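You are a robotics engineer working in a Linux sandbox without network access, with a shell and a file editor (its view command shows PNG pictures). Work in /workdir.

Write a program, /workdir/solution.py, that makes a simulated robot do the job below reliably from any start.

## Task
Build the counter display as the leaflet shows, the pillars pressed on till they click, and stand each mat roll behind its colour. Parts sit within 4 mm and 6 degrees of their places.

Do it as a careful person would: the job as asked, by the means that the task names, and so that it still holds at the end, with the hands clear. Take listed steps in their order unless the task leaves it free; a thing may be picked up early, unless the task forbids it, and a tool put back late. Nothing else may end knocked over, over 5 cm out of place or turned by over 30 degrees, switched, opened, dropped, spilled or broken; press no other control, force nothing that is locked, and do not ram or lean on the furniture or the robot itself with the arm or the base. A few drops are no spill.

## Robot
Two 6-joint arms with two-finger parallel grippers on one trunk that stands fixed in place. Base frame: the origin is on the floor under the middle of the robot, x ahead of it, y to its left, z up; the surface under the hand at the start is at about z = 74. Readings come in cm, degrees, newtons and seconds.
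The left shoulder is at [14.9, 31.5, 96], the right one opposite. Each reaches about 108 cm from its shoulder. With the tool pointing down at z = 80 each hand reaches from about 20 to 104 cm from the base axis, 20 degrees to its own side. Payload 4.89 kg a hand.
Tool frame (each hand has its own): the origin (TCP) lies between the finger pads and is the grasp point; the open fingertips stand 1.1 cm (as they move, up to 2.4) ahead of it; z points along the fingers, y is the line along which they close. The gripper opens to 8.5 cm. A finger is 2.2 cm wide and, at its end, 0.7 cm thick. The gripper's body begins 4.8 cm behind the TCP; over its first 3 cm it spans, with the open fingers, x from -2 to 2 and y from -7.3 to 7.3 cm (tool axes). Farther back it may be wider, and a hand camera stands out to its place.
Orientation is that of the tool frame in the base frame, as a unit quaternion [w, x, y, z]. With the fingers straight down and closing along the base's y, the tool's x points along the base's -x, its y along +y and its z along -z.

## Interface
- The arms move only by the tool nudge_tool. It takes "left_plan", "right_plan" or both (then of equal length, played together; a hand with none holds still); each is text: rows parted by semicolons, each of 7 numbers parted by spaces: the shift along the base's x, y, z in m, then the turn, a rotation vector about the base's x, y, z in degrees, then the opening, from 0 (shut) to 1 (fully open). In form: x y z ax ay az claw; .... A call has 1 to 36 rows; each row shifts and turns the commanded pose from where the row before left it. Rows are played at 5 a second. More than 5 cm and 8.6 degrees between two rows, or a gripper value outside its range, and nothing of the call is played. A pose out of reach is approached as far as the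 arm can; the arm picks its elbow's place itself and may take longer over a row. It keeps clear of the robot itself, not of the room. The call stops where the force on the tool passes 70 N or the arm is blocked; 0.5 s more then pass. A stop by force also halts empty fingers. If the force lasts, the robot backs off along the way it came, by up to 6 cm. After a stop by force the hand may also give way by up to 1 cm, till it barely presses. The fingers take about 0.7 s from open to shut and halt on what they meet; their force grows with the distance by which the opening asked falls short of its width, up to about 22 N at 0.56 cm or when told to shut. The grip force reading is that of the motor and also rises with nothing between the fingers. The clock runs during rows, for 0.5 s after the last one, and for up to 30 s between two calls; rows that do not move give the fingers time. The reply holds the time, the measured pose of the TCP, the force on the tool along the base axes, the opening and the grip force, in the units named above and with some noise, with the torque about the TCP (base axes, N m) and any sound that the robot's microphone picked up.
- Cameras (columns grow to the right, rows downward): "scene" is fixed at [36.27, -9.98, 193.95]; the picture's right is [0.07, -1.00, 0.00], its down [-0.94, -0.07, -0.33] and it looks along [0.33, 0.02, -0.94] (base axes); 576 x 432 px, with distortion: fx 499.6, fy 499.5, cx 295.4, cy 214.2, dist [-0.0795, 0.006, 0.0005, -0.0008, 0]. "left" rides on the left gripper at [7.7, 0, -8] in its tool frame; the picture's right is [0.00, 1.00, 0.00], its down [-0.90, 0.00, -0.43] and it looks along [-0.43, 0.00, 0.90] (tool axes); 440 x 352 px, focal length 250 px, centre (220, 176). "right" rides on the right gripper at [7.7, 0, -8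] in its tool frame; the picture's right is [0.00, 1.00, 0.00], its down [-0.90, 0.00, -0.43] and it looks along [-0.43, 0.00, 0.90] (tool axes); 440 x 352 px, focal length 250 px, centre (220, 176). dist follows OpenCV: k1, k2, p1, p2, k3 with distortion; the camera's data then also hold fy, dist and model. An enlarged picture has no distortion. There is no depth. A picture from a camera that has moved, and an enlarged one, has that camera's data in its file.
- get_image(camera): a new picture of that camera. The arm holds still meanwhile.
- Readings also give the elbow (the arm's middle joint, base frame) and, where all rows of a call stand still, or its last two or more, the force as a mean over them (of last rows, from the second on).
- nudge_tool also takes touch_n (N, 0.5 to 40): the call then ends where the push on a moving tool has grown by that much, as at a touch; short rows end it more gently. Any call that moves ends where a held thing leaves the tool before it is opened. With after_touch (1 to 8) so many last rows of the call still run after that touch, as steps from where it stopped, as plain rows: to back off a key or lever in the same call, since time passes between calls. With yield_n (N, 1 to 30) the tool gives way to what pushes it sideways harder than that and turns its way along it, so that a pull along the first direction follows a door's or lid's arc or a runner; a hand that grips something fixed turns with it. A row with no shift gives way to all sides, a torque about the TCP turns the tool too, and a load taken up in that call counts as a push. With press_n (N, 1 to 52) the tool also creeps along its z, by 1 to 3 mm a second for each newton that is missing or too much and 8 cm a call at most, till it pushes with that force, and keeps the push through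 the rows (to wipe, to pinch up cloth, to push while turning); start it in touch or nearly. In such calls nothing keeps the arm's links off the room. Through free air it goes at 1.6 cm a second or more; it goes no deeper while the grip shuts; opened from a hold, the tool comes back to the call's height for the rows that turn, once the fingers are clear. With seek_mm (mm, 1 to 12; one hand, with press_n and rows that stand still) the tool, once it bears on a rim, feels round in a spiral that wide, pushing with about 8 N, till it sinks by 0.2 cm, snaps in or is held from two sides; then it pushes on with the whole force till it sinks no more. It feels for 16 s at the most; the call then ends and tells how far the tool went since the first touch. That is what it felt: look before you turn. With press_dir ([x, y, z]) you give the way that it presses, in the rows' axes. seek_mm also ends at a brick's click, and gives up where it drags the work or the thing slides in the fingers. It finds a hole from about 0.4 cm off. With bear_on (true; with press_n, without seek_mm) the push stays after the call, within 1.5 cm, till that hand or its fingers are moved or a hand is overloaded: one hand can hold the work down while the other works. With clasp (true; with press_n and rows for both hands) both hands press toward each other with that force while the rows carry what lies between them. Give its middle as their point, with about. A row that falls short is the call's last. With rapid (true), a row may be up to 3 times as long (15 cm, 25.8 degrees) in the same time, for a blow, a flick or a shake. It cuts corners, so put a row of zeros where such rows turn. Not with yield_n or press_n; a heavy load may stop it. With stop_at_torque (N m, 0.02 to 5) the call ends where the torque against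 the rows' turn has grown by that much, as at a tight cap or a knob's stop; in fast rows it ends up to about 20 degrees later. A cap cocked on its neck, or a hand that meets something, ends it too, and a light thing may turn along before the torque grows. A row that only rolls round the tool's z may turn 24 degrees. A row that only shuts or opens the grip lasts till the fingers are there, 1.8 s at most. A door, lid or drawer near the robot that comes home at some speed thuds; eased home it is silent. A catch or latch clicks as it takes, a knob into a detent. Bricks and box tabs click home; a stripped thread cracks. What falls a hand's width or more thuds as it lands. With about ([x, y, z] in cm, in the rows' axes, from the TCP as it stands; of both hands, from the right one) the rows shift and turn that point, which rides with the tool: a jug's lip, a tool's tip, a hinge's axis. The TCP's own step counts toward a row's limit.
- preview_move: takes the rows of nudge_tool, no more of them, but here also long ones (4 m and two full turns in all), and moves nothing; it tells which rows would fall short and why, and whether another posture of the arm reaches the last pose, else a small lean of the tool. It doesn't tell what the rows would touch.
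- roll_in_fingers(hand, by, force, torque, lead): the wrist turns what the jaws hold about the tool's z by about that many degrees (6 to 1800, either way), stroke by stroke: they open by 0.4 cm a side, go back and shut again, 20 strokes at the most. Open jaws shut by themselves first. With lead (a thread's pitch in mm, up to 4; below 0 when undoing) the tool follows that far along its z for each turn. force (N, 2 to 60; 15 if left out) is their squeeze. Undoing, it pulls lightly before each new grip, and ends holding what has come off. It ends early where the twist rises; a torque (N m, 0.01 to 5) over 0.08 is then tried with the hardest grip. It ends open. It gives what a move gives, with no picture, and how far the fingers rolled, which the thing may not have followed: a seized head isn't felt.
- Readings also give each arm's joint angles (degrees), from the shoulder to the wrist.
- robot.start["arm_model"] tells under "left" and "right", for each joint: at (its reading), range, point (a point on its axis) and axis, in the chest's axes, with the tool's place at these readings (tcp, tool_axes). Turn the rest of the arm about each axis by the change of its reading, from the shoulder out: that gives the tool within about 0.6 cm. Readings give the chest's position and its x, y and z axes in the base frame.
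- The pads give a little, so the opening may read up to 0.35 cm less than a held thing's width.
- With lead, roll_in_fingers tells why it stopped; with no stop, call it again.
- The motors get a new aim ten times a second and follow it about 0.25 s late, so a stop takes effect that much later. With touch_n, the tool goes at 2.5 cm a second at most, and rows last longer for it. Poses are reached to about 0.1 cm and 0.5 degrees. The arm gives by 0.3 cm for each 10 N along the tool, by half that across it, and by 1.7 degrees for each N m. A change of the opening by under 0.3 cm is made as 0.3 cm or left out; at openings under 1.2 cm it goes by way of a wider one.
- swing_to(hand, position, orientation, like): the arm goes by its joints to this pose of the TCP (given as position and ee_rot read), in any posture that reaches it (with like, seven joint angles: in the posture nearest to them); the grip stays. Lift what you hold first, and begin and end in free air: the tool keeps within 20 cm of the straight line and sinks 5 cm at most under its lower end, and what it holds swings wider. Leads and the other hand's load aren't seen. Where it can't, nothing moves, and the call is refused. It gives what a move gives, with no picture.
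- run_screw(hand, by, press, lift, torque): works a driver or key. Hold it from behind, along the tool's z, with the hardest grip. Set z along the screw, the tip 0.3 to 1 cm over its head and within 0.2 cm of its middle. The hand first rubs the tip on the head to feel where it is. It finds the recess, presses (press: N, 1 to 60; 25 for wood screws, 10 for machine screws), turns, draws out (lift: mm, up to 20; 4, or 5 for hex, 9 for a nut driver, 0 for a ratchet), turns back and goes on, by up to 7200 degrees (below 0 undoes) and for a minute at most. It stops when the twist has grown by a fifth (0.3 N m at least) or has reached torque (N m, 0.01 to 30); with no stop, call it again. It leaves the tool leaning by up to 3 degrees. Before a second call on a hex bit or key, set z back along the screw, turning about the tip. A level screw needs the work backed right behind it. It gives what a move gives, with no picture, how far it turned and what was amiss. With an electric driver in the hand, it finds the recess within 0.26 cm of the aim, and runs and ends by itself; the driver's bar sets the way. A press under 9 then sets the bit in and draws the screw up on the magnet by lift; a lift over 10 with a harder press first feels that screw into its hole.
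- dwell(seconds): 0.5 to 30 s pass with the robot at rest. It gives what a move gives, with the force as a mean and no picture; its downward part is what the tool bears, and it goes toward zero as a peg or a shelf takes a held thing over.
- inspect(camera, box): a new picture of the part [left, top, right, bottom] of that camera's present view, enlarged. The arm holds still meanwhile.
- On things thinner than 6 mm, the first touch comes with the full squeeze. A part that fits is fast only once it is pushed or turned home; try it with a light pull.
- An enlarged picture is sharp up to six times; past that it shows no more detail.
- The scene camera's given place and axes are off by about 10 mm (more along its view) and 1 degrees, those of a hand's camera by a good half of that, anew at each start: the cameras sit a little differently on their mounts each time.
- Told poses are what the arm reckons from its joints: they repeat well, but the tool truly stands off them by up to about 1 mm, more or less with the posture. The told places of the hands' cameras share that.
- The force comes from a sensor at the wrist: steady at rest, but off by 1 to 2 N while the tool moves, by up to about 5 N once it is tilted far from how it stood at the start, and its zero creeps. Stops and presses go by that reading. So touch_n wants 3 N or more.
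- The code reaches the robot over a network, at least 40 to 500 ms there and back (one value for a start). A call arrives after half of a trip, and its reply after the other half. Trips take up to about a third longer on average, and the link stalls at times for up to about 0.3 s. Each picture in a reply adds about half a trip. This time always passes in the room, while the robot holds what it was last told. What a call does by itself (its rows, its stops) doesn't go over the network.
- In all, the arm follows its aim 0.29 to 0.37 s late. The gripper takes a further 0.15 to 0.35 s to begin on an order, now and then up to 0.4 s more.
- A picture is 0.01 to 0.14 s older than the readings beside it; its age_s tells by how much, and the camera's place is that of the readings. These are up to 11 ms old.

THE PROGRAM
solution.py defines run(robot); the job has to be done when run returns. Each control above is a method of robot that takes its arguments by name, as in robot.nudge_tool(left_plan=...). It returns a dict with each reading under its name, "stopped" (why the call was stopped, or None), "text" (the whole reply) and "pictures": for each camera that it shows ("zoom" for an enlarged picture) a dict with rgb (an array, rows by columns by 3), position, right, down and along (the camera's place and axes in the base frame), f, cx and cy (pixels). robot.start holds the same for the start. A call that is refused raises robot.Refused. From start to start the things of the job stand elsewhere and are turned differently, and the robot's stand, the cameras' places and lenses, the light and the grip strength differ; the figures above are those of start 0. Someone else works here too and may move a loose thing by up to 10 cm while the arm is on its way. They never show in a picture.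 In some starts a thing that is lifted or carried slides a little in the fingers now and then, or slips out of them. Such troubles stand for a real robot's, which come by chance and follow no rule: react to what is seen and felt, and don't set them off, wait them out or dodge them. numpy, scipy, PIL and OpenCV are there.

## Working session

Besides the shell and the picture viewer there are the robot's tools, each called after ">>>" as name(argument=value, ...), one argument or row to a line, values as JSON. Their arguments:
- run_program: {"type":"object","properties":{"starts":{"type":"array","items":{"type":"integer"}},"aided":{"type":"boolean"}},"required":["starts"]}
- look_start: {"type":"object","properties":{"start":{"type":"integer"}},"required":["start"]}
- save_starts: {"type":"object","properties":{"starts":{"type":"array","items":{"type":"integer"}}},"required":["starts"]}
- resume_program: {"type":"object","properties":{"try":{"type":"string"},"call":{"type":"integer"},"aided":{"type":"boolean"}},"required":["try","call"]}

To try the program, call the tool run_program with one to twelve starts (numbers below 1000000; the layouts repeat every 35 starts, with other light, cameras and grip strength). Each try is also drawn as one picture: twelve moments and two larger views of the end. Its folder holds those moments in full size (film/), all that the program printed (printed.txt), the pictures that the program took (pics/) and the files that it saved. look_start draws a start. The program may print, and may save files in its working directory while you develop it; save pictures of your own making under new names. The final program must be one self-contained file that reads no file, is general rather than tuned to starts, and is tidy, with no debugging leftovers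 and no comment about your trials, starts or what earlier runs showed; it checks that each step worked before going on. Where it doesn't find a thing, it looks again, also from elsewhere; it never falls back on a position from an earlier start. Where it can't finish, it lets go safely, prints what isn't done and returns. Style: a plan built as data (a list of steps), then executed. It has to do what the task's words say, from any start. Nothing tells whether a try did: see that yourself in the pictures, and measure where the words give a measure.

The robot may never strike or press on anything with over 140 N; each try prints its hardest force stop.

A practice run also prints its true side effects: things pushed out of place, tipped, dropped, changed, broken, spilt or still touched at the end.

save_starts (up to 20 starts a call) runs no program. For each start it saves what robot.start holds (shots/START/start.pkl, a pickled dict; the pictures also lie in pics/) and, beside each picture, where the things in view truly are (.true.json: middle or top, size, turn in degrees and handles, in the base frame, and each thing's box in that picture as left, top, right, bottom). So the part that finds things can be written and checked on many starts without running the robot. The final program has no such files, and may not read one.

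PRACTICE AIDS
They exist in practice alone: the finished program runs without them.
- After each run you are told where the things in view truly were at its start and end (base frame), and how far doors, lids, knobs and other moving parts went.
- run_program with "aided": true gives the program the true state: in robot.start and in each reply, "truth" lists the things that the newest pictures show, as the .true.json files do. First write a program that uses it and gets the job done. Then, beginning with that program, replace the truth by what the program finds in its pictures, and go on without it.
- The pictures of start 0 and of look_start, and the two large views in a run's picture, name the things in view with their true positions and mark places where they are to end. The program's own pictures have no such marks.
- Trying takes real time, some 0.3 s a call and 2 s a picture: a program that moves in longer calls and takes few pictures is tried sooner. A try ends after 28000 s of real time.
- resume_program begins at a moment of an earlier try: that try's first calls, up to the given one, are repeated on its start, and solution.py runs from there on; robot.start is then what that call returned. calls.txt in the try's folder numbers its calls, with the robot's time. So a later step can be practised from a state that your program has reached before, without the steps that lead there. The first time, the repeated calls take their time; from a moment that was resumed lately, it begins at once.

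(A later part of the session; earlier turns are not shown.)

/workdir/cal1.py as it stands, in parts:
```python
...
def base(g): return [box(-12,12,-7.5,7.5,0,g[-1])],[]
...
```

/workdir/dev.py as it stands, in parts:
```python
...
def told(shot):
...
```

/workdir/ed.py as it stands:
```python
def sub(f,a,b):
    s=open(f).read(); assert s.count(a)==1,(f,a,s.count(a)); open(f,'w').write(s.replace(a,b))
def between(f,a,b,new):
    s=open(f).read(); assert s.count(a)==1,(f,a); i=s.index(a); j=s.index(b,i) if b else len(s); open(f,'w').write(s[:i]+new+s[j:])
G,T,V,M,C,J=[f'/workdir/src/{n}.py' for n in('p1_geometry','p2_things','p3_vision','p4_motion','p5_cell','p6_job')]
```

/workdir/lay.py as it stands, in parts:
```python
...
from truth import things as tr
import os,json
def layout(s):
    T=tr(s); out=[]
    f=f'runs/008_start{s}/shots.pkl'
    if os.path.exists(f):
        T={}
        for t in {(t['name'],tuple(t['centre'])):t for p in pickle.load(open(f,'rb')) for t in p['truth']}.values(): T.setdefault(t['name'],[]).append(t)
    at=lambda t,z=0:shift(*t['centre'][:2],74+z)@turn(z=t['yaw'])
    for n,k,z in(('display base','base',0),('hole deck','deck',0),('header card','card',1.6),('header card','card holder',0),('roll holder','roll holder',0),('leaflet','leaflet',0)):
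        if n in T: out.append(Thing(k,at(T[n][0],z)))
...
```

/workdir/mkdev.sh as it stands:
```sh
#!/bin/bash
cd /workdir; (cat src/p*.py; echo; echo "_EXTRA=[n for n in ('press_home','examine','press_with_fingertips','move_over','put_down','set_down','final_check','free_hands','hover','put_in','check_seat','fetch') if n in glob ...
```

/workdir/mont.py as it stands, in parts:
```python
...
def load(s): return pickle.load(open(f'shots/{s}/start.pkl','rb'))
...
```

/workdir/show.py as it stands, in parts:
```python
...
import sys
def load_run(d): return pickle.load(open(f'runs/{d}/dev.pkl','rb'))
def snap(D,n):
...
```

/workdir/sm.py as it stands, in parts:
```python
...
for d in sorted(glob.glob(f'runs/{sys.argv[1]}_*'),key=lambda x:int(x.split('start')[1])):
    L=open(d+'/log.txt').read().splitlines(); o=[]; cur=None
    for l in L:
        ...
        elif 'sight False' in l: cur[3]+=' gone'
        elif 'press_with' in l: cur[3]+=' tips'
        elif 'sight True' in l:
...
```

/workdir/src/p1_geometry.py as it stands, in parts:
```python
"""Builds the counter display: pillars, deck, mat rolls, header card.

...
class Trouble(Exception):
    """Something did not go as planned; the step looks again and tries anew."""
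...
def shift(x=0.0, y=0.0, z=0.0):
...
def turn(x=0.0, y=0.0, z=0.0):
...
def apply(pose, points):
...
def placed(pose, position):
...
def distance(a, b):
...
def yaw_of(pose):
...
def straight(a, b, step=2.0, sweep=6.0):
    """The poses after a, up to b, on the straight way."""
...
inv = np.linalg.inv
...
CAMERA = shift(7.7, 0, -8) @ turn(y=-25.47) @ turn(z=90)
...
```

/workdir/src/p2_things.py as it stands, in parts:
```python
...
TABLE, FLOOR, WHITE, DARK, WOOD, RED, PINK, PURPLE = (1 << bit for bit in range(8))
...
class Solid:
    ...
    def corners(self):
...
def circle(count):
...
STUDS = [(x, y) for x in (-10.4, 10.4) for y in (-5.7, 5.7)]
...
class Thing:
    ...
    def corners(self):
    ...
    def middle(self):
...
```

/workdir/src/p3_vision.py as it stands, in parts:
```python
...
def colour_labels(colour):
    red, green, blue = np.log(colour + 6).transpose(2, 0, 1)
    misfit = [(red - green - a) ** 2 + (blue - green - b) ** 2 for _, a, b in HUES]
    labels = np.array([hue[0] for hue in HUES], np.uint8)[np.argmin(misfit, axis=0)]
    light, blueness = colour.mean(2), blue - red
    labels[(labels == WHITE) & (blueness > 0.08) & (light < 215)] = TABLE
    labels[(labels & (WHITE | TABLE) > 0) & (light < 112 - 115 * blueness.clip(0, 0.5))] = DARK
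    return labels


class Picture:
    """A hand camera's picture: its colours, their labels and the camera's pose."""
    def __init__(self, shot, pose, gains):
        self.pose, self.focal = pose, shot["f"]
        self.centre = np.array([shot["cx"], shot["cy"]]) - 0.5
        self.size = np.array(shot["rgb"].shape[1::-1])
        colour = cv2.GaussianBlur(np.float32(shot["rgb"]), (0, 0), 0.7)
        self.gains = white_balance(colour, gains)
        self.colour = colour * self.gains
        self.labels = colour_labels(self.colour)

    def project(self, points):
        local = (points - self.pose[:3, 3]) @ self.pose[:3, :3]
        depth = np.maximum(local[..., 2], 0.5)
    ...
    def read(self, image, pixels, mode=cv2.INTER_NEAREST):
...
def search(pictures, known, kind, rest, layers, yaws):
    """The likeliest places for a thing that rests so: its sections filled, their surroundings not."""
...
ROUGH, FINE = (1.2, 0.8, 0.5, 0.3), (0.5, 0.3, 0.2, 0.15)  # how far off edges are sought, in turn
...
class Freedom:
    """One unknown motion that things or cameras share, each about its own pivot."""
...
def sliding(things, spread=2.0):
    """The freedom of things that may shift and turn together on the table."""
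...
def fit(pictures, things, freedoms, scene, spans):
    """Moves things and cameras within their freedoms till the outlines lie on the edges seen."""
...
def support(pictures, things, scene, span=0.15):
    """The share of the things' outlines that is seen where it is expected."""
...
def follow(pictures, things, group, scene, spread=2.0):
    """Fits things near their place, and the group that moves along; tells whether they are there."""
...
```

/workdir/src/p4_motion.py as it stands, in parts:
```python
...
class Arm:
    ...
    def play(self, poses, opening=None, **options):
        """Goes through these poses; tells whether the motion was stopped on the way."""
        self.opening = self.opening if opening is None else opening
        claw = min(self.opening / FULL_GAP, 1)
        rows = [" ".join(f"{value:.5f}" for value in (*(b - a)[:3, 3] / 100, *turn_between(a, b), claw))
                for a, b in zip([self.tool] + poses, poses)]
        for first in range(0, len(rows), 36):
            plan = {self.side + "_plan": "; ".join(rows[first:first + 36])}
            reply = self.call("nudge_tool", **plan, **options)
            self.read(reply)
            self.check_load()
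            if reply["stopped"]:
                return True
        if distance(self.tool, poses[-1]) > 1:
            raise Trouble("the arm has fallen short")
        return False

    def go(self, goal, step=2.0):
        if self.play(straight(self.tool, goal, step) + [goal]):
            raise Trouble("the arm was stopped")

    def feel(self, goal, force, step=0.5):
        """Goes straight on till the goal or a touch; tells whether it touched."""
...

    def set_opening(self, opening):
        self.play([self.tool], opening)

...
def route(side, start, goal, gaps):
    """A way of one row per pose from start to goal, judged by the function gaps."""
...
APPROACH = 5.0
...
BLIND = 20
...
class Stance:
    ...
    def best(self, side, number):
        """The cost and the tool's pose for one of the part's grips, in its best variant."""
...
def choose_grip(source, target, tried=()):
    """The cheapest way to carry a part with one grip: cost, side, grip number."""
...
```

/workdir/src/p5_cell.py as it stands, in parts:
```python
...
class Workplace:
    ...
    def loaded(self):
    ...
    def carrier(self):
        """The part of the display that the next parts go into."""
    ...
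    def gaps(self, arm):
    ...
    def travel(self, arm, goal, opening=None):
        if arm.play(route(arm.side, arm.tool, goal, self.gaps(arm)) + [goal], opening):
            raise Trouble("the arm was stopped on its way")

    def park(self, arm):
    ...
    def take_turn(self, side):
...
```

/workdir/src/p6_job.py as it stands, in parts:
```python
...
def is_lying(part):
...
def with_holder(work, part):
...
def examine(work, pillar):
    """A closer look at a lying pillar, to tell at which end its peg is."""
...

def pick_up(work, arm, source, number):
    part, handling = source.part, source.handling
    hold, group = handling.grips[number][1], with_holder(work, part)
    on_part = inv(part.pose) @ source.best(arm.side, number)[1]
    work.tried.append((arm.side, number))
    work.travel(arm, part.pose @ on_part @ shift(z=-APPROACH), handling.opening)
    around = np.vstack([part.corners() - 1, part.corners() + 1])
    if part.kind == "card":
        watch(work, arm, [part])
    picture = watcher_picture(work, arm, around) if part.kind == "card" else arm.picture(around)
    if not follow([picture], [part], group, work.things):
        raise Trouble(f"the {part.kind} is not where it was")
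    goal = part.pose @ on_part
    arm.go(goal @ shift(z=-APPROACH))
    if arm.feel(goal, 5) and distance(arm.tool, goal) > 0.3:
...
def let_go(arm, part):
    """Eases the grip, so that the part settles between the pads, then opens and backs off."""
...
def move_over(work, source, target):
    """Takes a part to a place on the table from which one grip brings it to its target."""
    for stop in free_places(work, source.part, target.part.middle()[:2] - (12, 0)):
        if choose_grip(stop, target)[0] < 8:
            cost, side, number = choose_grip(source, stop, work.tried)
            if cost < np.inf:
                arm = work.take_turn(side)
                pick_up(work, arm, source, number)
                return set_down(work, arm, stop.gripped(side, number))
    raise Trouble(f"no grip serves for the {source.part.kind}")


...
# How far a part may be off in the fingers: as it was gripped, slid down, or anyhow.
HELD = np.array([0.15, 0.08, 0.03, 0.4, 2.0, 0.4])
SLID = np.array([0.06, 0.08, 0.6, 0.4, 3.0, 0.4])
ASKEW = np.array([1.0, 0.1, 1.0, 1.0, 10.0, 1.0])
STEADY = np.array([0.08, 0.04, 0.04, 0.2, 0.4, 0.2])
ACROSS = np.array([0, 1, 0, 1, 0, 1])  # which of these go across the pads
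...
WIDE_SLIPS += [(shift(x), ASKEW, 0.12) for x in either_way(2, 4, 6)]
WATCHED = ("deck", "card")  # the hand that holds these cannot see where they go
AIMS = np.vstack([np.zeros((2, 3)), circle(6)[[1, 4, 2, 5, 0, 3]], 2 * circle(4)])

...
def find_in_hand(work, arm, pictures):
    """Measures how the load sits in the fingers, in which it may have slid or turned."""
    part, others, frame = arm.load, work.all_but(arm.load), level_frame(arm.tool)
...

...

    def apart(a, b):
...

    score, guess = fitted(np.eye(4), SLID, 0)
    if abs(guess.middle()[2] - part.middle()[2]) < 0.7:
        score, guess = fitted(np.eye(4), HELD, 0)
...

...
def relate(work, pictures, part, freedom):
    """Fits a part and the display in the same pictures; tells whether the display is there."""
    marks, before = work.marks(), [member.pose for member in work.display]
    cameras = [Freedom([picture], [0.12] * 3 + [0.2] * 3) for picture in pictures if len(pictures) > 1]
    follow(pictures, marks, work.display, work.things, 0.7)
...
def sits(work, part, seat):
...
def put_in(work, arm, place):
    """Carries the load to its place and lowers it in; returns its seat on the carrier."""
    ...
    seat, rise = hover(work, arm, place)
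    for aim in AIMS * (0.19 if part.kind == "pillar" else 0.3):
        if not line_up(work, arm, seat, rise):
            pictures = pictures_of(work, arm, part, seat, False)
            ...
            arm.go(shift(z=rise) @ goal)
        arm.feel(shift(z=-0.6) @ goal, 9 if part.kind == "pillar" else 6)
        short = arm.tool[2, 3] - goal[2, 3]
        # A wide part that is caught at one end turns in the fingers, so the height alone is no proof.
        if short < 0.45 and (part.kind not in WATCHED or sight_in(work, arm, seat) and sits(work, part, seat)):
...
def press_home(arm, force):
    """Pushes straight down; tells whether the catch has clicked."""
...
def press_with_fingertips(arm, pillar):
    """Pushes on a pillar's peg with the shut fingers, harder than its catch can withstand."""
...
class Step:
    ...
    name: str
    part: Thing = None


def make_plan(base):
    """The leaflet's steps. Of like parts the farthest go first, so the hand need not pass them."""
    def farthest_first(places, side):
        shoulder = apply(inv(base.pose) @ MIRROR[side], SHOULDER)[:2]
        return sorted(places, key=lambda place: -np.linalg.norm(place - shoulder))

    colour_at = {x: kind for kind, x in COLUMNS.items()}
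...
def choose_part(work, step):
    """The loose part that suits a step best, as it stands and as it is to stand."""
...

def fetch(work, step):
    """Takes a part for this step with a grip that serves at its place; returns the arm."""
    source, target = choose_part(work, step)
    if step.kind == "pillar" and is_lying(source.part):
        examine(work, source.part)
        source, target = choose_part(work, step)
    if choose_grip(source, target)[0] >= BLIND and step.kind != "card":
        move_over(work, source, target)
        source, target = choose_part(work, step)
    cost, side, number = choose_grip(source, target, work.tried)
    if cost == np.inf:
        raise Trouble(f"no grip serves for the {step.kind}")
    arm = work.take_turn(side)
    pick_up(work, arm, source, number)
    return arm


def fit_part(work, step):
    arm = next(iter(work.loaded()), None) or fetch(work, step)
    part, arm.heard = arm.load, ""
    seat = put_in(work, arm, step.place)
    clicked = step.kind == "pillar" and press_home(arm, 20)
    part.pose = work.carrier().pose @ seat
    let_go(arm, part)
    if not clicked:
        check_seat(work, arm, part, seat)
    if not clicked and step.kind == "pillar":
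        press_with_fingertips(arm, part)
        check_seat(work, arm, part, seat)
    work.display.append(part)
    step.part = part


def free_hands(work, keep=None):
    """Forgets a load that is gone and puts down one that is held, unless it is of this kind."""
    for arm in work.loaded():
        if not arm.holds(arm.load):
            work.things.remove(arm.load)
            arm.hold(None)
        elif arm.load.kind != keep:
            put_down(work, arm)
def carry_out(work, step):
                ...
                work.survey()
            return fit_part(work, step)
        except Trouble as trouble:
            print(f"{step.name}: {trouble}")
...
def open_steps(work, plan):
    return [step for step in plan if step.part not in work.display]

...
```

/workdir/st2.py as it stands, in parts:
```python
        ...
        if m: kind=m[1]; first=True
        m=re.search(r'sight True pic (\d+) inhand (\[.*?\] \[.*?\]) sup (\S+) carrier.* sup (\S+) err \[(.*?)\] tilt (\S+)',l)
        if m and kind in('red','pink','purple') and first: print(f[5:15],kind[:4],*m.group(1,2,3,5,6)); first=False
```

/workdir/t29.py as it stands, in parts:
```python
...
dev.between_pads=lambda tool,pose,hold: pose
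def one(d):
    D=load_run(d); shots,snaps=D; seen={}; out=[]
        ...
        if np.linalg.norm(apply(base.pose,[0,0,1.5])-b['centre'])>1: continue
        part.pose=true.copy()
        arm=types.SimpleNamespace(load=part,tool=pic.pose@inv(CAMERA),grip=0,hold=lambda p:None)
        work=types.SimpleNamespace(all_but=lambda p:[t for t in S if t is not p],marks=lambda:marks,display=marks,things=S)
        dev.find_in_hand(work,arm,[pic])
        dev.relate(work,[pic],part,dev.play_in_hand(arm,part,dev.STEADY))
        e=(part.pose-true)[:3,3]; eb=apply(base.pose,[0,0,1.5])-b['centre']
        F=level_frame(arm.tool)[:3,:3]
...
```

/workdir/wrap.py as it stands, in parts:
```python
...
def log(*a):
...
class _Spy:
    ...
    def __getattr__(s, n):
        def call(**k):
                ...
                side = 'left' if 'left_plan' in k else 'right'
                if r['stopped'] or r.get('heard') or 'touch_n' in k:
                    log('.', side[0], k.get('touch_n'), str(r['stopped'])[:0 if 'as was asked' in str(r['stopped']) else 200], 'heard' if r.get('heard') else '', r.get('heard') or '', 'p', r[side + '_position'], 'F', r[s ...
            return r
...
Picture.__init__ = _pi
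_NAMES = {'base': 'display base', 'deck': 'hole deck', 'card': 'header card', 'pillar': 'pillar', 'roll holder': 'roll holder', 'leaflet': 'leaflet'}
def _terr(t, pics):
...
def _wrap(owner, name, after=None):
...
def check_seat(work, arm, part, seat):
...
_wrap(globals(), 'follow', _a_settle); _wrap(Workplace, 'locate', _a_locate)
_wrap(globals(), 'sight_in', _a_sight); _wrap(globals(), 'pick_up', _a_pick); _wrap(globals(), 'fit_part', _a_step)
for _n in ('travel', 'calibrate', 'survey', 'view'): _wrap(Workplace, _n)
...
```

View /workdir/v/a.png

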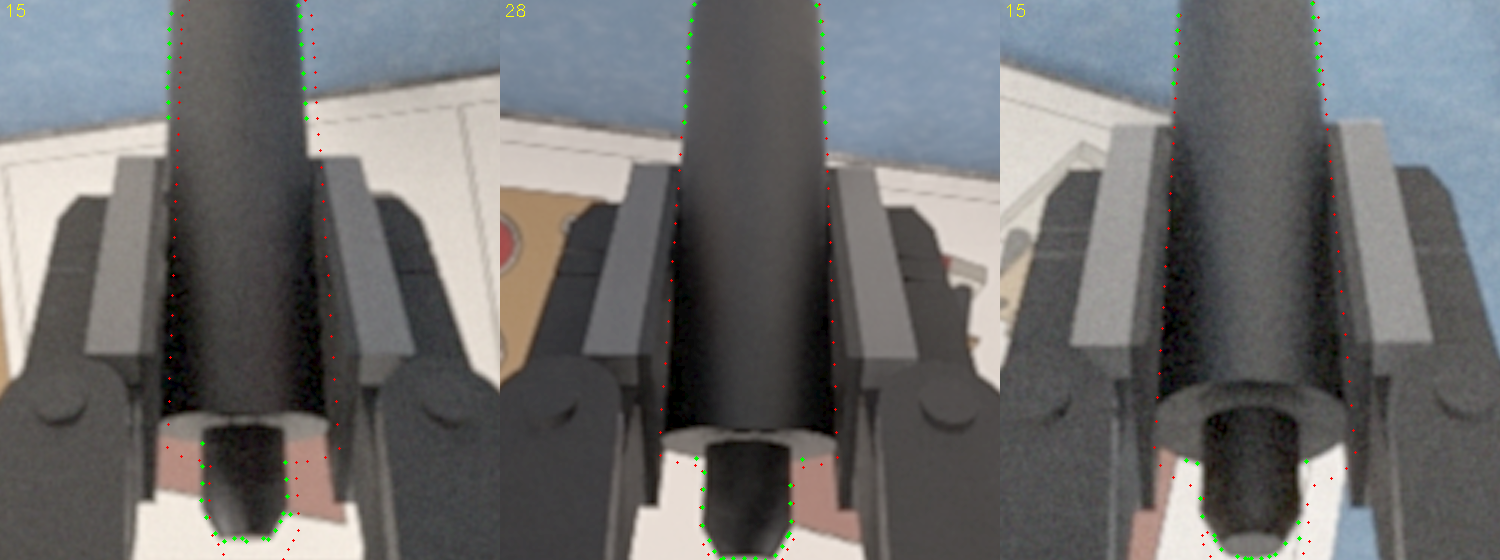

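```bash
cd /workdir && python3 - <<'E'
s=open('t29.py').read()
s=s.replace("def one(d):","""import os
exec(os.environ.get('X',''))
CAM=eval(os.environ.get('CAM','None'))
def relate2(work,pictures,part,freedom):
    marks=work.marks()
    cameras=[Freedom([p],CAM) for p in pictures] if CAM else []
    follow(pictures,marks,work.display,work.things,.7)
    fit(pictures,marks+[part],[sliding(work.display,.3),freedom]+cameras,work.things,FINE)
def one(d):""").replace("dev.relate(","relate2(")
s=s.replace("part.pose=true.copy()\n","part.pose=true@shift(*np.random.default_rng(n).normal(0,(.1,.1,.02)))\n")
s=s.replace("e=(part.pose-true)[:3,3]; eb=apply(base.pose,[0,0,1.5])-b['centre']","""e=(part.pose-true)[:3,3]; tb=shift(*b['centre'][:2],74)@turn(z=b['yaw']+180*round((yaw_of(base.pose)-b['yaw'])/180))
        st=min(STUDS,key=lambda s:np.linalg.norm(apply(tb,[*s,2])-true[:3,3])); eb=apply(base.pose,[*st,2])-apply(tb,[*st,2]); eb=apply(base.pose,[0,0,1.5])-b['centre'] if os.environ.get('MID') else eb""")
open('t29.py','w').write(s)
E
export OMP_NUM_THREADS=1
r(){ echo "$1 | $2"; X="$1" CAM="$2" python3 t29.py 024,025; }
r "" None
r "dev.HELD[:]=.15,.08,0,.4,2,.4; dev.STEADY[:]=.08,.04,0,.2,.4,.2" None
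r "dev.HELD[:]=.15,.08,0,.4,.5,.4; dev.STEADY[:]=.08,.04,0,.2,.2,.2" None
r "dev.HELD[:]=.15,.08,0,.4,.5,.4; dev.STEADY[:]=.08,.04,0,.2,.2,.2" "[.12]*3+[.2]*3"
r "dev.HELD[:]=.15,.08,0,.1,.1,.4; dev.STEADY[:]=.1,.06,0,.1,.2,.2" "[.2]*3+[.3]*3"
r "dev.HELD[:]=.15,.08,0,.1,.1,.4; dev.STEADY[:]=.1,.06,0,.1,.1,.2" None
```

```text
 | None
ALL 47 mean [ 0.02  0.01 -0.02 -0.64] rms [0.08 0.08 0.06 1.66] max [0.23 0.22 0.23 4.9 ]
dev.HELD[:]=.15,.08,0,.4,2,.4; dev.STEADY[:]=.08,.04,0,.2,.4,.2 | None
ALL 47 mean [ 0.    0.01  0.   -1.05] rms [0.08 0.08 0.04 2.42] max [0.22 0.22 0.11 6.94]
dev.HELD[:]=.15,.08,0,.4,.5,.4; dev.STEADY[:]=.08,.04,0,.2,.2,.2 | None
ALL 47 mean [-0.01  0.01  0.   -0.26] rms [0.07 0.08 0.03 0.94] max [0.22 0.22 0.07 2.4 ]
dev.HELD[:]=.15,.08,0,.4,.5,.4; dev.STEADY[:]=.08,.04,0,.2,.2,.2 | [.12]*3+[.2]*3
ALL 47 mean [-0.    0.01  0.   -0.24] rms [0.06 0.05 0.02 0.82] max [0.21 0.12 0.06 2.12]
dev.HELD[:]=.15,.08,0,.1,.1,.4; dev.STEADY[:]=.1,.06,0,.1,.2,.2 | [.2]*3+[.3]*3
ALL 47 mean [-0.    0.    0.   -0.02] rms [0.06 0.06 0.02 0.06] max [0.2  0.14 0.04 0.16]
dev.HELD[:]=.15,.08,0,.1,.1,.4; dev.STEADY[:]=.1,.06,0,.1,.1,.2 | None
ALL 47 mean [-0.01  0.02  0.   -0.  ] rms [0.07 0.07 0.02 0.06] max [0.22 0.21 0.04 0.14]
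```

```bash
cd /workdir && cat > t31.py <<'E'
# true slides in the fingers between grasp and first look
from show import *
import re,os
NM={'pillar':'pillar','deck':'hole deck','card':'header card'}
for d in sorted(glob.glob('runs/0[12]*')):
    if not os.path.exists(d+'/dev.pkl'): continue
    try: shots,snaps=pickle.load(open(d+'/dev.pkl','rb'))
    except Exception: continue
    o=[];st=0
    for l in open(d+'/log.txt'):
        if 'PICK' in l: kind=l.split('PICK')[1].split()[0]; at=np.array([float(x) for x in re.search(r'at \[(.*?)\]',l)[1].split()]); st=1
        elif st==1 and 'settle' in l and 'True' in l: n0=int(re.search(r'pic (\d+)',l)[1]); st=2
        elif st==2 and re.search(r'\. [lr] 5 ',l): p=np.array(eval(re.search(r'p (\[.*?\])',l)[1])); st=3
        elif st==3 and 'sight' in l:
            st=0; n=int(re.search(r'pic (\d+)',l)[1]); name=NM.get(kind,'mat roll')
            f=lambda n,p:min((x for x in shots[n]['truth'] or [] if x['name']==name),key=lambda x:np.linalg.norm(np.array(x['centre'])[:2]-p[:2]),default=None)
            t1=told(shots[n])@inv(CAMERA); t0=told(shots[n0])@inv(CAMERA)
            a=f(n0,p); b=f(n,t1[:3,3])
            if a is None or b is None or a['tilt']>5: continue
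            t0=placed(t0,p)
            dz=(b['centre'][2]-t1[2,3])-(a['centre'][2]-p[2])
            o.append(f"{name.split()[-1][0]}{dz:.1f}/{b['tilt']}".replace('0.','.').replace('-.0','.0'))
    if o: print(d[5:],*o)
E
python3 t31.py
```

```text
010_start0 p-.1/0 p.1/1
010_start6 p-.1/0
013_start0 p-.1/0 p-.1/0 d-.1/0 d.0/0 d-.1/1 d-.1/0
013_start6 p-.1/0 p-.1/0 p.2/0 p.1/0 d-.1/0 d-.1/0 d-.6/0 d-.8/0
015_start0 p.0/0 p.0/0 d-.2/0 r-.2/0 r-.1/5
015_start6 p-.1/0 p.0/0 p.3/0 p.2/1 p.2/1 p.0/1 p.3/1
016_start0 p-.1/1 p-.1/0 d-.3/0 r-.2/0 r-.1/0 r.0/1 r.0/0 r.2/0 r.1/6 r-.1/1
016_start6 p-.1/0 p-.1/0 p.3/1 p-.2/0 d-.2/0 r-.2/0 r-.2/5
017_start0 p.0/0 p-.1/0 d-.2/0 r-.2/0 r-.2/0 r.1/1 r.0/0 r.0/0 r-.2/1
017_start6 p.0/0 p-.2/0 p.2/0 p.0/0 d-.3/0 r-.2/0 r-.2/0 r-.3/0 r-.3/0 r.2/0 r.1/0
018_start1 p-.1/0 p.0/0 p.0/1 d-.2/0 r-.1/0 r.0/0 r.1/0 r-.1/0 r.0/1 r.1/0 c.0/0
018_start2 p.2/1 p-.1/0 p-.2/0 p-.2/0 d-.1/0 r.0/0 r-.1/0 r.2/0 r.0/0 r.1/0 r.0/1
018_start3 p-.1/0 p.3/0 p-.1/0 p-.1/0 d-.2/1 r-.1/1 r.2/0 r-.2/0 r.0/0 r-.2/0 r.1/0
018_start9 p.2/0 p.1/0 p.0/0 p.2/1 p.2/0
019_start1 p.1/0 p-.2/1 p.2/0 d.3/0 r-.2/0 r.0/0 r.0/0 r.1/0 r.1/0 r.2/0 c.0/0
019_start18 p.0/0 p-.1/0 p-.1/0 p-.1/0 d-.1/0
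019_start2 p.1/1 p-.1/0 p.0/0 d-.2/0 r.2/0 r.0/0 r.1/0 r.1/0 r.1/1 r.0/0 c.0/0
019_start3 p-.1/0 p.1/1 p.1/0 p.1/1 d-.1/0 r-.4/0 r.1/0 r-.1/0 r.0/0 r-.1/0 r-.1/0
019_start5 p.2/0 p.0/1 d-.1/1 d-.4/0 d-.1/0 d.0/1
019_start9 p.1/0 p.1/0 p.0/12
024_start1 p-.1/0 p-.1/0 p.2/1 d.1/0 r-.1/0 r.1/0 r.0/0 r.0/0 r.0/1 r.0/0 c.1/0
024_start18 p.1/0 p.0/0 p-.2/0 p-.2/1 d-.1/1 r-.3/0 r-.2/0 r.0/0 r.0/0 r.1/0 r.0/0 c.2/0 c-.2/0
024_start3 p.1/0 p.1/1 p.2/0 p-.1/0 d-.2/0 r-.1/0 r.0/0 r-.1/0 r-.1/0 r-.2/0 r-.1/0 c.2/0
024_start4 p-.2/1 p.0/0 p-.1/0 d-.1/0 r-.3/0
024_start5 p.0/0 p.0/0 d-.1/0 r-.3/0 r.0/0 r.0/0 r.1/0 r.0/0 r.0/0 c.0/0
024_start9 p.1/0 p.0/0 p.1/0 d.1/0 r.0/0 r.1/0 r.0/0 r.0/0 r.1/0 r.0/0 c.1/0
025_start10 p-.1/0 p-.1/0 d-.1/0 r.0/0 r.0/0 r.0/0 r.0/1 r.0/0 r.0/0 c.1/0
025_start11 p.2/0 p-.1/0 p-.3/5 p-.8/6 p-.1/13 p-.2/15
025_start12 p.2/0 p-.1/1 p.0/0 d.0/1 r-.1/1 r.0/0 r.0/0 r.1/1 r-.2/0 r.0/0 c.0/0
025_start13 p.1/0 p-.1/0 p.0/1 d.0/0 r-.1/0 r.1/0 r.0/0 r.0/0 r.0/0 r.1/0 c-.1/0
025_start14 p-.1/0 p-.1/1 d.0/0 r-.3/0 r.0/0 r-.2/0 r-.3/1 r-.2/1 r.0/1 c-.1/0
025_start4 p-.2/0 p.0/1 p-.2/0 d-.2/0 r-.1/0 r-.2/0 r.1/0 r.1/0 r-.2/0 r-.1/0 c.1/0
025_start7 p.2/1 p.1/0 p-.1/0 d-.1/0 r-.2/0 r.2/0 r.0/0 r.1/0 r.0/0 r.0/0 r-.2/1 c.1/0
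025_start8 p.1/0 p-.2/0 p.1/0 p.1/0 d-.1/0 r-.1/0 r.0/1 r.0/1 r.2/0 r.0/0 r.1/1
```

```bash
cd /workdir && cat > solution.py <<'E'
def run(robot):
    print({k:robot.start[k] for k in ('right_position','right_wrist_force')})
    r=robot.nudge_tool(right_plan="0 0 0 0 0 0 0;0 0 0 0 0 0 0;0 0 0 0 0 0 0",press_n=20,seek_mm=6,press_dir=[0,0,-1])
    print(r['text'][:1500])
    r=robot.dwell(seconds=1); print(r['right_position'],r['right_wrist_force'])
E
```

```text
(no output)
```

>>> resume_program(
  try="025_start11",
  call=101,
  aided=true,
)

```text
start 11: the program ran to its end; ended at 240 s after 2 calls; force stops 0; side effects: cd pillar1 is still touched; picture: runs/026_start11/film.png
truly, at the start (base frame, cm): display base middle [86.7, -0.5, 75.5], turned 1.0 degrees; mat roll middle [82.2, 23.8, 82.1], turned 61.0 degrees; mat roll middle [76.6, 17.8, 82.1], turned 111.0 degrees; header card middle [102.0, 29.6, 83.1], turned -103.0 degrees; mat roll middle [76.3, 29.4, 82.1], turned -89.0 degrees; mat roll middle [82.4, 18.0, 82.1], turned 161.0 degrees; hole deck middle [94.9, -28.9, 75.3], turned 108.0 degrees; mat roll middle [82.1, 29.6, 82.1], turned -39.0 degrees; mat roll middle [76.4, 23.6, 82.1], turned 11.0 degrees; pillar middle [78.4, -15.6, 75.0], turned -178.0 degrees; pillar middle [78.5, -20.9, 77.5], turned -81.0 degrees; pillar middle [75.3, -29.5, 77.5], turned -82.0 degrees; pillar middle [76.7, -35.0, 75.0], turned -158.0 degrees
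truly, at the end (base frame, cm): display base middle [86.7, -0.5, 75.5], turned 1.0 degrees; mat roll middle [82.2, 23.8, 82.1], turned 61.0 degrees; mat roll middle [76.6, 17.8, 82.1], turned 111.0 degrees; header card middle [102.0, 29.6, 83.1], turned -103.0 degrees; mat roll middle [76.3, 29.4, 82.1], turned -89.0 degrees; mat roll middle [82.4, 18.0, 82.1], turned 161.0 degrees; hole deck middle [94.9, -28.9, 75.3], turned 108.0 degrees; mat roll middle [76.4, 23.6, 82.1], turned 11.0 degrees; pillar middle [78.4, -15.6, 75.0], turned -178.0 degrees; pillar middle [97.1, -6.0, 79.6], turned -68.0 degrees; pillar middle [97.0, 5.4, 79.6], turned -58.0 degrees; pillar middle [76.7, -35.0, 75.0], turned -158.0 degrees; leaflet middle [121.1, -0.1, 87.3], turned -87.0 degrees; roll holder middle [79.3, 23.7, 75.6], turned -89.0 degrees; card holder middle [102.0, 29.6, 75.7], turned -103.0 degrees
{'right_position': [96.47, -6.33, 81.96], 'right_wrist_force': [-0.1, -2.2, 0.8]}
clock: 237.8
left_position: [45.02, 55.01, 110.05]
left_ee_rot: [-0.002, -0.001, 1.0, 0.0]
left_wrist_force: [-0.3, 0.3, 0.1]
left_mean force: [-0.05, 0.27, -0.17]
left_torque: [-0.04, -0.02, -0.01]
left_finger_gap: 3.75
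left_grasp_force: 0.0
left_joint angles: [-37.3, -13.8, 0.0, 108.2, 94.2, 90.2, -37.3]
left_elbow: [-1.59, 35.3, 137.3]
right_position: [96.7, -6.17, 80.97]
right_ee_rot: [0.278, -0.128, 0.951, 0.036]
right_wrist_force: [1.8, -1.3, 1.4]
right_mean force: [0.01, -2.42, 6.76]
right_torque: [0.23, -0.01, 0.14]
right_finger_gap: 2.01
right_grasp_force: 22.2
right_joint angles: [13.4, 67.8, 0.0, 46.5, 146.9, 89.1, -1.7]
right_elbow: [44.11, -32.2, 112.1]
right joints allow a turn about the tool's z of: [170.0, -170.0]
the right tool went since the first touch: [0.23, 0.15, -0.99]
chest position: [-0.0, -0.01, 96.0]
chest axes: [[1.0, 0.0, 0.0001], [0.0, 1.0, 0.0], [-0.0001, 0.0, 1.0]]
heard: snap
stopped in row 3 (right hand): it sank and bears again, or is held from two sides; the commanded pose is now the measured one
[96.7, -6.17, 80.97] [1.2, -1.4, 1.7]
```

```bash
cd /workdir && export OMP_NUM_THREADS=1
r(){ echo "$1 | $2"; X="$1" CAM="$2" python3 t29.py 024,025; }
r "" "[.12]*3+[.2]*3"
r "dev.HELD[:]=.15,.08,.02,.4,.7,.4; dev.STEADY[:]=.08,.04,.03,.2,.3,.2" "[.12]*3+[.2]*3"
r "dev.HELD[:]=.15,.08,.015,.4,.4,.4; dev.STEADY[:]=.08,.04,.02,.2,.3,.2" "[.15]*3+[.25]*3"
r "dev.HELD[:]=.15,.08,.01,.2,.3,.4; dev.STEADY[:]=.08,.04,.03,.2,.4,.2" "[.15]*3+[.25]*3"
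grep -h "sight True" runs/02[45]*/log.txt | python3 -c "
import sys,re,numpy as np
np.set_printoptions(precision=2,suppress=True)
R=[]
for l in sys.stdin:
    m=re.search(r'inhand \[(.*?)\] \[(.*?)\].*?err \[(.*?)\]( yaw \S+)? tilt (\S+)/(\d+)',l)
    if m and m[4]: R.append([*map(float,m[1].split()),*map(float,m[2].split())])
R=np.array(R); print(len(R),np.percentile(abs(R),[50,90,100],axis=0))"
```

```text
 | [.12]*3+[.2]*3
ALL 47 mean [ 0.01  0.01 -0.01 -0.64] rms [0.06 0.05 0.04 1.6 ] max [0.17 0.14 0.17 4.78]
dev.HELD[:]=.15,.08,.02,.4,.7,.4; dev.STEADY[:]=.08,.04,.03,.2,.3,.2 | [.12]*3+[.2]*3
ALL 47 mean [ 0.01  0.01 -0.01 -0.36] rms [0.06 0.05 0.03 0.81] max [0.19 0.13 0.09 1.8 ]
dev.HELD[:]=.15,.08,.015,.4,.4,.4; dev.STEADY[:]=.08,.04,.02,.2,.3,.2 | [.15]*3+[.25]*3
ALL 47 mean [ 0.01  0.01 -0.01 -0.19] rms [0.06 0.05 0.03 0.5 ] max [0.2  0.12 0.07 1.36]
dev.HELD[:]=.15,.08,.01,.2,.3,.4; dev.STEADY[:]=.08,.04,.03,.2,.4,.2 | [.15]*3+[.25]*3
ALL 47 mean [ 0.    0.01 -0.   -0.12] rms [0.05 0.05 0.02 0.32] max [0.2  0.13 0.06 0.67]
76 [[0.02 0.01 0.03 0.02 0.11 0.02]
 [0.09 0.03 0.11 0.2  0.44 0.1 ]
 [0.18 0.05 0.31 0.51 0.78 0.31]]
```

```bash
cd /workdir && python3 - <<'E'
from ed import *
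sub(M,'''                return True
        if distance(self.tool, poses[-1]) > 1:
            raise Trouble("the arm has fallen short")
        return False

    def go(self, goal, step=2.0):
        if self.play(straight(self.tool, goal, step) + [goal]):
            raise Trouble("the arm was stopped")
''','''                return True
        return False

    def take_way(self, way, opening=None):
        if self.play(way + way[-1:], opening) or distance(self.tool, way[-1]) > 1.5:
            raise Trouble("the arm was stopped on its way")

    def go(self, goal, step=2.0):
        self.take_way(straight(self.tool, goal, step))
''')
sub(M,'''    def set_opening(''','''    def seek(self, force):
        """Feels round for the way in, then pushes straight down with this force."""
        self.play([self.tool] * 3, press_n=force, press_dir=[0, 0, -1], seek_mm=6)

    def set_opening(''')
sub(C,'''        if arm.play(route(arm.side, arm.tool, goal, self.gaps(arm)) + [goal], opening):
            raise Trouble("the arm was stopped on its way")
''','''        arm.take_way(route(arm.side, arm.tool, goal, self.gaps(arm)), opening)
''')
sub(J,"HELD = np.array([0.15, 0.08, 0.03, 0.4, 2.0, 0.4])","HELD = np.array([0.15, 0.08, 0.02, 0.4, 0.7, 0.4])")
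sub(J,"STEADY = np.array([0.08, 0.04, 0.04, 0.2, 0.4, 0.2])","STEADY = np.array([0.08, 0.04, 0.03, 0.2, 0.3, 0.2])")
sub(J,"part.middle()[2]) < 0.7:","part.middle()[2]) < 0.55:")
sub(J," for picture in pictures if len(pictures) > 1]"," for picture in pictures]")
E
grep -n "CHECK" runs/025_start7/log.txt | cut -c1-200; grep -h "CHECK\|sight True" runs/02[45]*/log.txt | python3 -c "
import sys,re,numpy as np
v=[float(re.search(r'carrier (?:\[.*?\] \S+ sup )?(\d\.\d+)',l)[1]) for l in sys.stdin]; print(np.percentile(v,[0,1,5,20,50]))"
```

```text
53: 362.0 #141   CHECK pic 38 off [0 0 0] [0 0 0] sup 0.78 carrier 0.70 err [.05 -.10 0] yaw 0.3 tilt 0.0/0
60: 401.5 #157   CHECK pic 42 off [0 0 0] [0 0 0] sup 0.84 carrier 0.98 err [.07 .04 0] tilt 0.0/0
67: 441.9 #173   CHECK pic 45 off [0 0 0] [0 0 0] sup 0.80 carrier 0.92 err [.10 -.08 0] tilt 0.0/0
74: 474.4 #188   CHECK pic 48 off [0 0 0] [0 0 0] sup 0.75 carrier 0.97 err [.09 .02 0] tilt 0.0/0
81: 511.4 #203   CHECK pic 51 off [0 0 0] [0 0 0] sup 0.80 carrier 0.92 err [-.08 -.09 0] tilt 0.0/0
89: 545.0 #220   CHECK pic 55 off [0 0 0] [0 0 0] sup 0.82 carrier 0.93 err [.09 .01 0] tilt 0.0/0
96: 575.6 #235   CHECK pic 58 off [.22 -.16 -.13] [-.63 -.36 0] sup 0.81 carrier 0.74 err [.06 -.21 -.13] tilt 0.7/0
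107: 662.4 #267   CHECK pic 68 off [0 0 0] [0 0 0] sup 0.85 carrier 0.81 err [.11 -.10 0] tilt 0.0/0
123: 786.4 #313   CHECK pic 81 off [0 0 0] [0 0 0] sup 0.81 carrier 0.95 err [.10 -.04 0] yaw 0.3 tilt 0.0/0
[0.33 0.58 0.72 0.9  0.94]
```

```bash
cd /workdir && python3 show.py 025_start7 38 39 58 68; grep -H "CHECK\|sight True" runs/02[45]*/log.txt | python3 -c "
import sys,re,numpy as np
for l in sys.stdin:
    v=float(re.search(r'carrier (?:\[.*?\] \S+ sup )?(\d\.\d+)',l)[1])
    if v<.8: print(l[5:16],re.search(r'pic \d+',l)[0],v,end='; ')"
```

```text
024_start1/ pic 29 0.61; 024_start1/ pic 31 0.56; 024_start18 pic 28 0.76; 024_start18 pic 30 0.75; 024_start18 pic 49 0.78; 024_start18 pic 78 0.72; 024_start18 pic 80 0.33; 024_start3/ pic 35 0.76; 024_start3/ pic 48 0.79; 024_start4/ pic 40 0.74; 024_start4/ pic 42 0.76; 024_start5/ pic 33 0.76; 024_start5/ pic 35 0.72; 024_start9/ pic 27 0.79; 024_start9/ pic 29 0.57; 024_start9/ pic 31 0.58; 024_start9/ pic 59 0.78; 025_start10 pic 34 0.67; 025_start10 pic 36 0.66; 025_start10 pic 38 0.68; 025_start10 pic 40 0.69; 025_start10 pic 42 0.65; 025_start10 pic 44 0.61; 025_start10 pic 46 0.58; 025_start12 pic 35 0.63; 025_start12 pic 37 0.63; 025_start12 pic 58 0.73; 025_start13 pic 36 0.74; 025_start13 pic 38 0.73; 025_start14 pic 28 0.72; 025_start14 pic 30 0.77; 025_start4/ pic 27 0.79; 025_start4/ pic 29 0.78; 025_start7/ pic 36 0.68; 025_start7/ pic 38 0.7; 025_start7/ pic 58 0.74; 025_start8/ pic 28 0.67; 025_start8/ pic 30 0.62; 
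```

View /workdir/v/a.png

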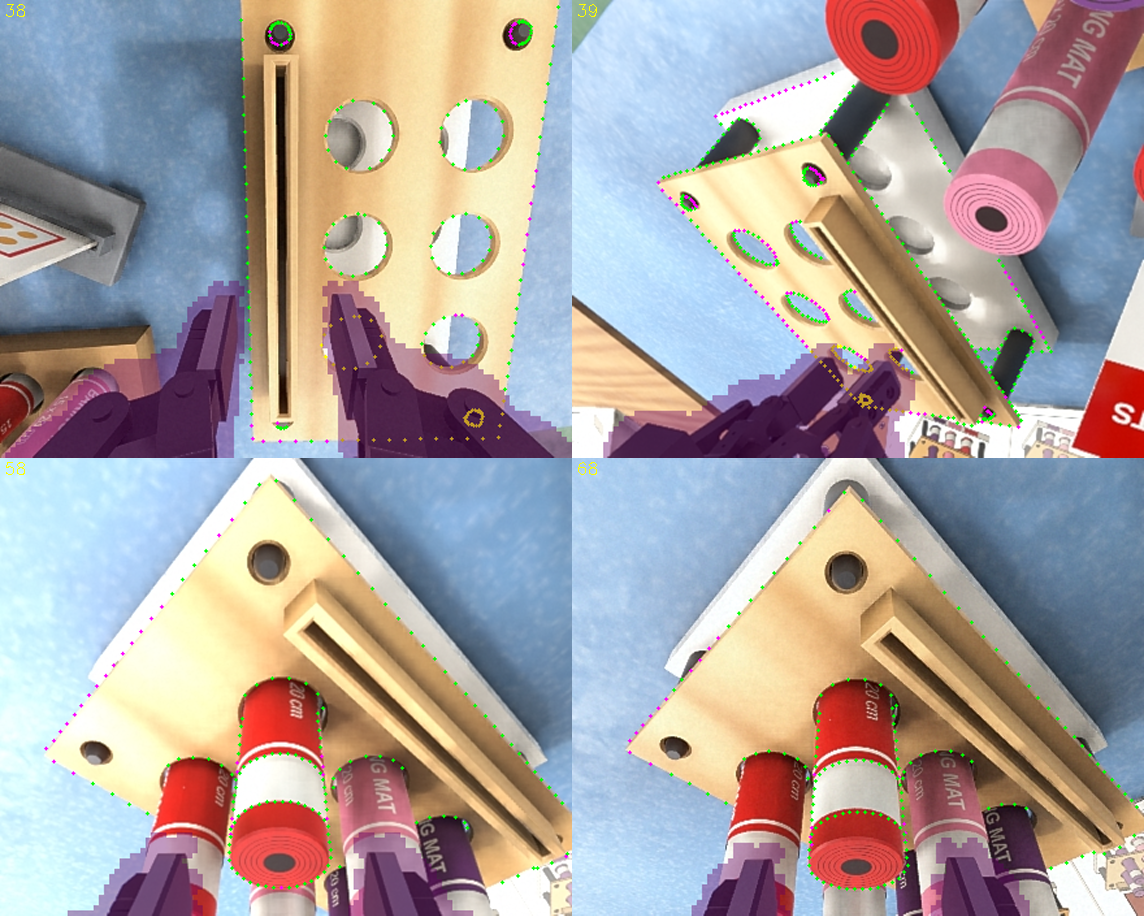

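```bash
cd /workdir && cat > t32.py <<'E'
# support statistics per kind and tag over saved snapshots
from show import *
from multiprocessing import Pool
def one(d):
    D=load_run(d); shots,snaps=D; out=[]; cache={}
    for tag,pics,idx,scene in snaps:
        if d=='025_start11' and pics[0][0]>45: break
        S=[Thing(*t) for t in scene]; P=[]
        for k,pose,mask in pics:
            p=Picture(shots[k],pose,shots[k]['gains']); p.labels[mask]=0; P.append(p)
        for i in idx:
            if i is not None and S[i].kind in('deck','base','pillar','card','roll holder','pink roll'): out.append((tag[:2]+' '+S[i].kind,support(P,[S[i]],S)))
    return out
if __name__=='__main__':
    ds=[d.split('/')[1] for r in sys.argv[1].split(',') for d in sorted(glob.glob(f'runs/{r}_*'))]
    R={}
    for r in Pool(2).map(one,ds):
        for k,v in r: R.setdefault(k,[]).append(v)
    print('; '.join(f'{k} {np.percentile(R[k],[2,10,50])}' for k in sorted(R)))
E
export OMP_NUM_THREADS=1; python3 t32.py 024,025
python3 - <<'E'
from ed import *
sub(V,"        self.colour = colour * self.gains\n","        self.colour = np.minimum(colour * self.gains, 255 * self.gains.min())  # glare stays white\n")
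sub(V,"    labels[(labels == WHITE) & (blueness > 0.08)","    labels[(labels == WHITE) & (blueness < -0.13) & (light > 170)] = WOOD\n    labels[(labels == WHITE) & (blueness > 0.08)")
E
python3 t32.py 024,025
```

```text
ch base [0.34 0.4  0.75]; ch card [0.58 0.61 0.81]; ch deck [0.73 0.81 0.94]; ch pillar [0.   0.31 0.63]; ch pink roll [0.71 0.74 0.82]; lo base [0.54 0.55 0.76]; lo card [0.09 0.45 0.76]; lo deck [0.86 0.87 0.94]; lo pillar [0.23 0.38 0.61]; lo pink roll [0.   0.43 0.7 ]; lo roll holder [0.84 0.91 0.94]; se card [0.58 0.61 0.75]; se deck [0.08 0.58 0.95]; se pillar [0.28 0.9  0.94]; se pink roll [0.73 0.74 0.78]; si base [0.45 0.76 0.93]; si card [0.67 0.72 0.8 ]; si deck [0.71 0.86 0.94]; si pillar [0.  0.  0.8]; si pink roll [0.65 0.67 0.74]
ch base [0.05 0.2  0.7 ]; ch card [0.48 0.5  0.73]; ch deck [0.56 0.69 0.88]; ch pillar [0.   0.31 0.63]; ch pink roll [0.54 0.6  0.7 ]; lo base [0.5  0.54 0.75]; lo card [0.09 0.34 0.7 ]; lo deck [0.87 0.9  0.95]; lo pillar [0.23 0.38 0.61]; lo pink roll [0.   0.43 0.69]; lo roll holder [0.84 0.91 0.95]; se card [0.52 0.6  0.71]; se deck [0.08 0.72 0.95]; se pillar [0.28 0.9  0.94]; se pink roll [0.68 0.73 0.77]; si base [0.04 0.3  0.88]; si card [0.41 0.63 0.79]; si deck [0.56 0.7  0.87]; si pillar [0.  0.  0.8]; si pink roll [0.6  0.63 0.67]
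```

```bash
cd /workdir && export OMP_NUM_THREADS=1; python3 - <<'E'
from ed import *
sub(V,"        self.colour = np.minimum(colour * self.gains, 255 * self.gains.min())  # glare stays white\n","        self.colour = colour * self.gains\n")
sub(V,"    labels[(labels == WHITE) & (blueness < -0.13) & (light > 170)] = WOOD\n","")
sub(V,"        self.labels = colour_labels(self.colour)\n","""        self.labels = colour_labels(self.colour)
        glaring = (colour[..., 0] > 248) & (colour[..., 2] < 228) & (self.colour[..., 2] < 0.87 * self.colour[..., 0])
        self.labels[glaring & (self.labels == WHITE)] = WOOD
""")
E
python3 t32.py 024,025; python3 - <<'E'
from show import *
D=load_run('025_start7'); sh=D[0][58]; p=Picture(sh,sh['pose'],sh['gains']); print(p.gains)
for x,y in ((100,150),(130,120),(150,90),(170,60),(90,190),(110,110)): print(sh['rgb'][y,x],p.colour[y,x],p.labels[y,x])
E
```

```text
ch base [0.34 0.4  0.75]; ch card [0.58 0.61 0.81]; ch deck [0.77 0.85 0.94]; ch pillar [0.   0.31 0.63]; ch pink roll [0.71 0.74 0.82]; lo base [0.54 0.55 0.76]; lo card [0.09 0.45 0.76]; lo deck [0.88 0.89 0.95]; lo pillar [0.23 0.38 0.61]; lo pink roll [0.   0.43 0.7 ]; lo roll holder [0.84 0.91 0.94]; se card [0.58 0.61 0.75]; se deck [0.08 0.69 0.95]; se pillar [0.28 0.9  0.94]; se pink roll [0.73 0.74 0.78]; si base [0.45 0.76 0.93]; si card [0.67 0.72 0.8 ]; si deck [0.75 0.87 0.94]; si pillar [0.  0.  0.8]; si pink roll [0.65 0.67 0.74]
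[0.89 0.87 0.85]
[255 255 227] [225.72 221.61 193.32] 16
[255 255 216] [225.73 221.62 183.3 ] 16
[255 233 167] [225.56 202.82 142.61] 16
[249 241 200] [222.37 213.29 175.45] 16
[255 254 202] [225.47 220.79 171.94] 16
[255 255 255] [210.72 211.34 211.91] 4
```

```bash
cd /workdir && python3 - <<'E'
from ed import *
sub(V,"""        glaring = (colour[..., 0] > 248) & (colour[..., 2] < 228) & (self.colour[..., 2] < 0.87 * self.colour[..., 0])
        self.labels[glaring & (self.labels == WHITE)] = WOOD
""","""        glaring = (self.labels == WHITE) & (colour[..., 0] > 248) & (colour[..., 2] < 228)
        self.labels[glaring & (self.colour[..., 2] < 0.87 * self.colour[..., 0])] = WOOD
""")
between(J,"def pick_up(","    around = np.vstack([part.corners() - 1","""def approach(work, source, side, number):
    \"\"\"Brings an open hand to just before its grip on a part; returns the arm.\"\"\"
    arm = work.take_turn(side)
    work.tried.append((side, number))
    work.travel(arm, source.best(side, number)[1] @ shift(z=-APPROACH), source.handling.opening)
    return arm


def pick_up(work, arm, source, number):
    part, handling = source.part, source.handling
    hold, group = handling.grips[number][1], with_holder(work, part)
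    on_part = inv(part.pose) @ source.best(arm.side, number)[1]
""")
sub(J,"""                arm = work.take_turn(side)
                pick_up(""","""                arm = approach(work, source, side, number)
                pick_up(""")
between(J,"    for aim in AIMS *","        if not line_up","    for aim in AIMS:\n")
sub(J,"AIMS = np.vstack([np.zeros((2, 3)), circle(6)[[1, 4, 2, 5, 0, 3]], 2 * circle(4)])","AIMS = 0.3 * np.vstack([np.zeros((2, 3)), circle(6)[[1, 4, 2, 5, 0, 3]], 2 * circle(4)])")
sub(J,"""        arm.feel(shift(z=-0.6) @ goal, 9 if part.kind == "pillar" else 6)
        short = arm.tool[2, 3] - goal[2, 3]
""","""        arm.feel(shift(z=-0.9) @ goal, 9 if part.kind == "pillar" else 6)
        if part.kind == "pillar" and 0.45 < arm.tool[2, 3] - goal[2, 3] < 1.8:
            arm.seek(CLICK_FORCE)
        if part.kind == "pillar" and "snap" in arm.heard:
            return seat
        short = arm.tool[2, 3] - goal[2, 3]
""")
sub(J,"WATCHED = (","CLICK_FORCE = 20\nWATCHED = (")
between(J,"def fetch(","def free_hands",'''def fetch(work, step):
    """Takes a part for this step with a grip that serves at its place; returns arm and part."""
    for arm in work.loaded():
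        return arm, arm.load
    source, target = choose_part(work, step)
    # A pillar that stands on its stud may have caught, and would take the base along.
    stays = step.kind == "pillar" and sits(work, source.part, step.place)
    if step.kind == "pillar" and is_lying(source.part):
        examine(work, source.part)
        source, target = choose_part(work, step)
    if choose_grip(source, target)[0] >= BLIND and step.kind != "card" and not stays:
        move_over(work, source, target)
        source, target = choose_part(work, step)
    cost, side, number = choose_grip(source, target, work.tried)
    if cost == np.inf:
        raise Trouble(f"no grip serves for the {step.kind}")
    arm = approach(work, source, side, number)
    if not stays:
        pick_up(work, arm, source, number)
    return arm, source.part


def fit_part(work, step):
    arm, part = fetch(work, step)
    seat, arm.heard = step.place, ""
    if arm.load:
        seat = put_in(work, arm, step.place)
        clicked = step.kind == "pillar" and press_home(arm, CLICK_FORCE)
        part.pose = work.carrier().pose @ seat
        if clicked:
            step.finish(work, part)
            return let_go(arm, part)
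        let_go(arm, part)
    check_seat(work, arm, part, seat)
    if step.kind == "pillar":
        press_with_fingertips(arm, part)
        check_seat(work, arm, part, seat)
    step.finish(work, part)


''')
sub(J,"""    part: Thing = None
""","""    part: Thing = None

    def finish(self, work, part):
        self.part = part
        work.display.append(part)

    def is_open(self, work):
        return self.part not in work.display
""")
sub(J,"            return fit_part(work, step)\n","            if step.is_open(work):\n                fit_part(work, step)\n            return\n")
sub(J,"if step.part not in work.display]","if step.is_open(work)]")
sub('/workdir/wrap.py',"or 'touch_n' in k:","or 'touch_n' in k or 'seek_mm' in k:")
sub('/workdir/wrap.py',"side[0], k.get('touch_n'),","side[0], k.get('touch_n') or ('SEEK' if 'seek_mm' in k else None),")
sub('/workdir/wrap.py',"_wrap(globals(), 'pick_up', _a_pick)","_wrap(globals(), 'pick_up', _a_pick); _wrap(globals(), 'approach')")
sub('/workdir/sm.py',"        elif 'press_with' in l","        elif 'SEEK' in l: cur[3]+=' seek'\n        elif 'press_with' in l")
E
./mkdev.sh
```

```text
(no output)
```

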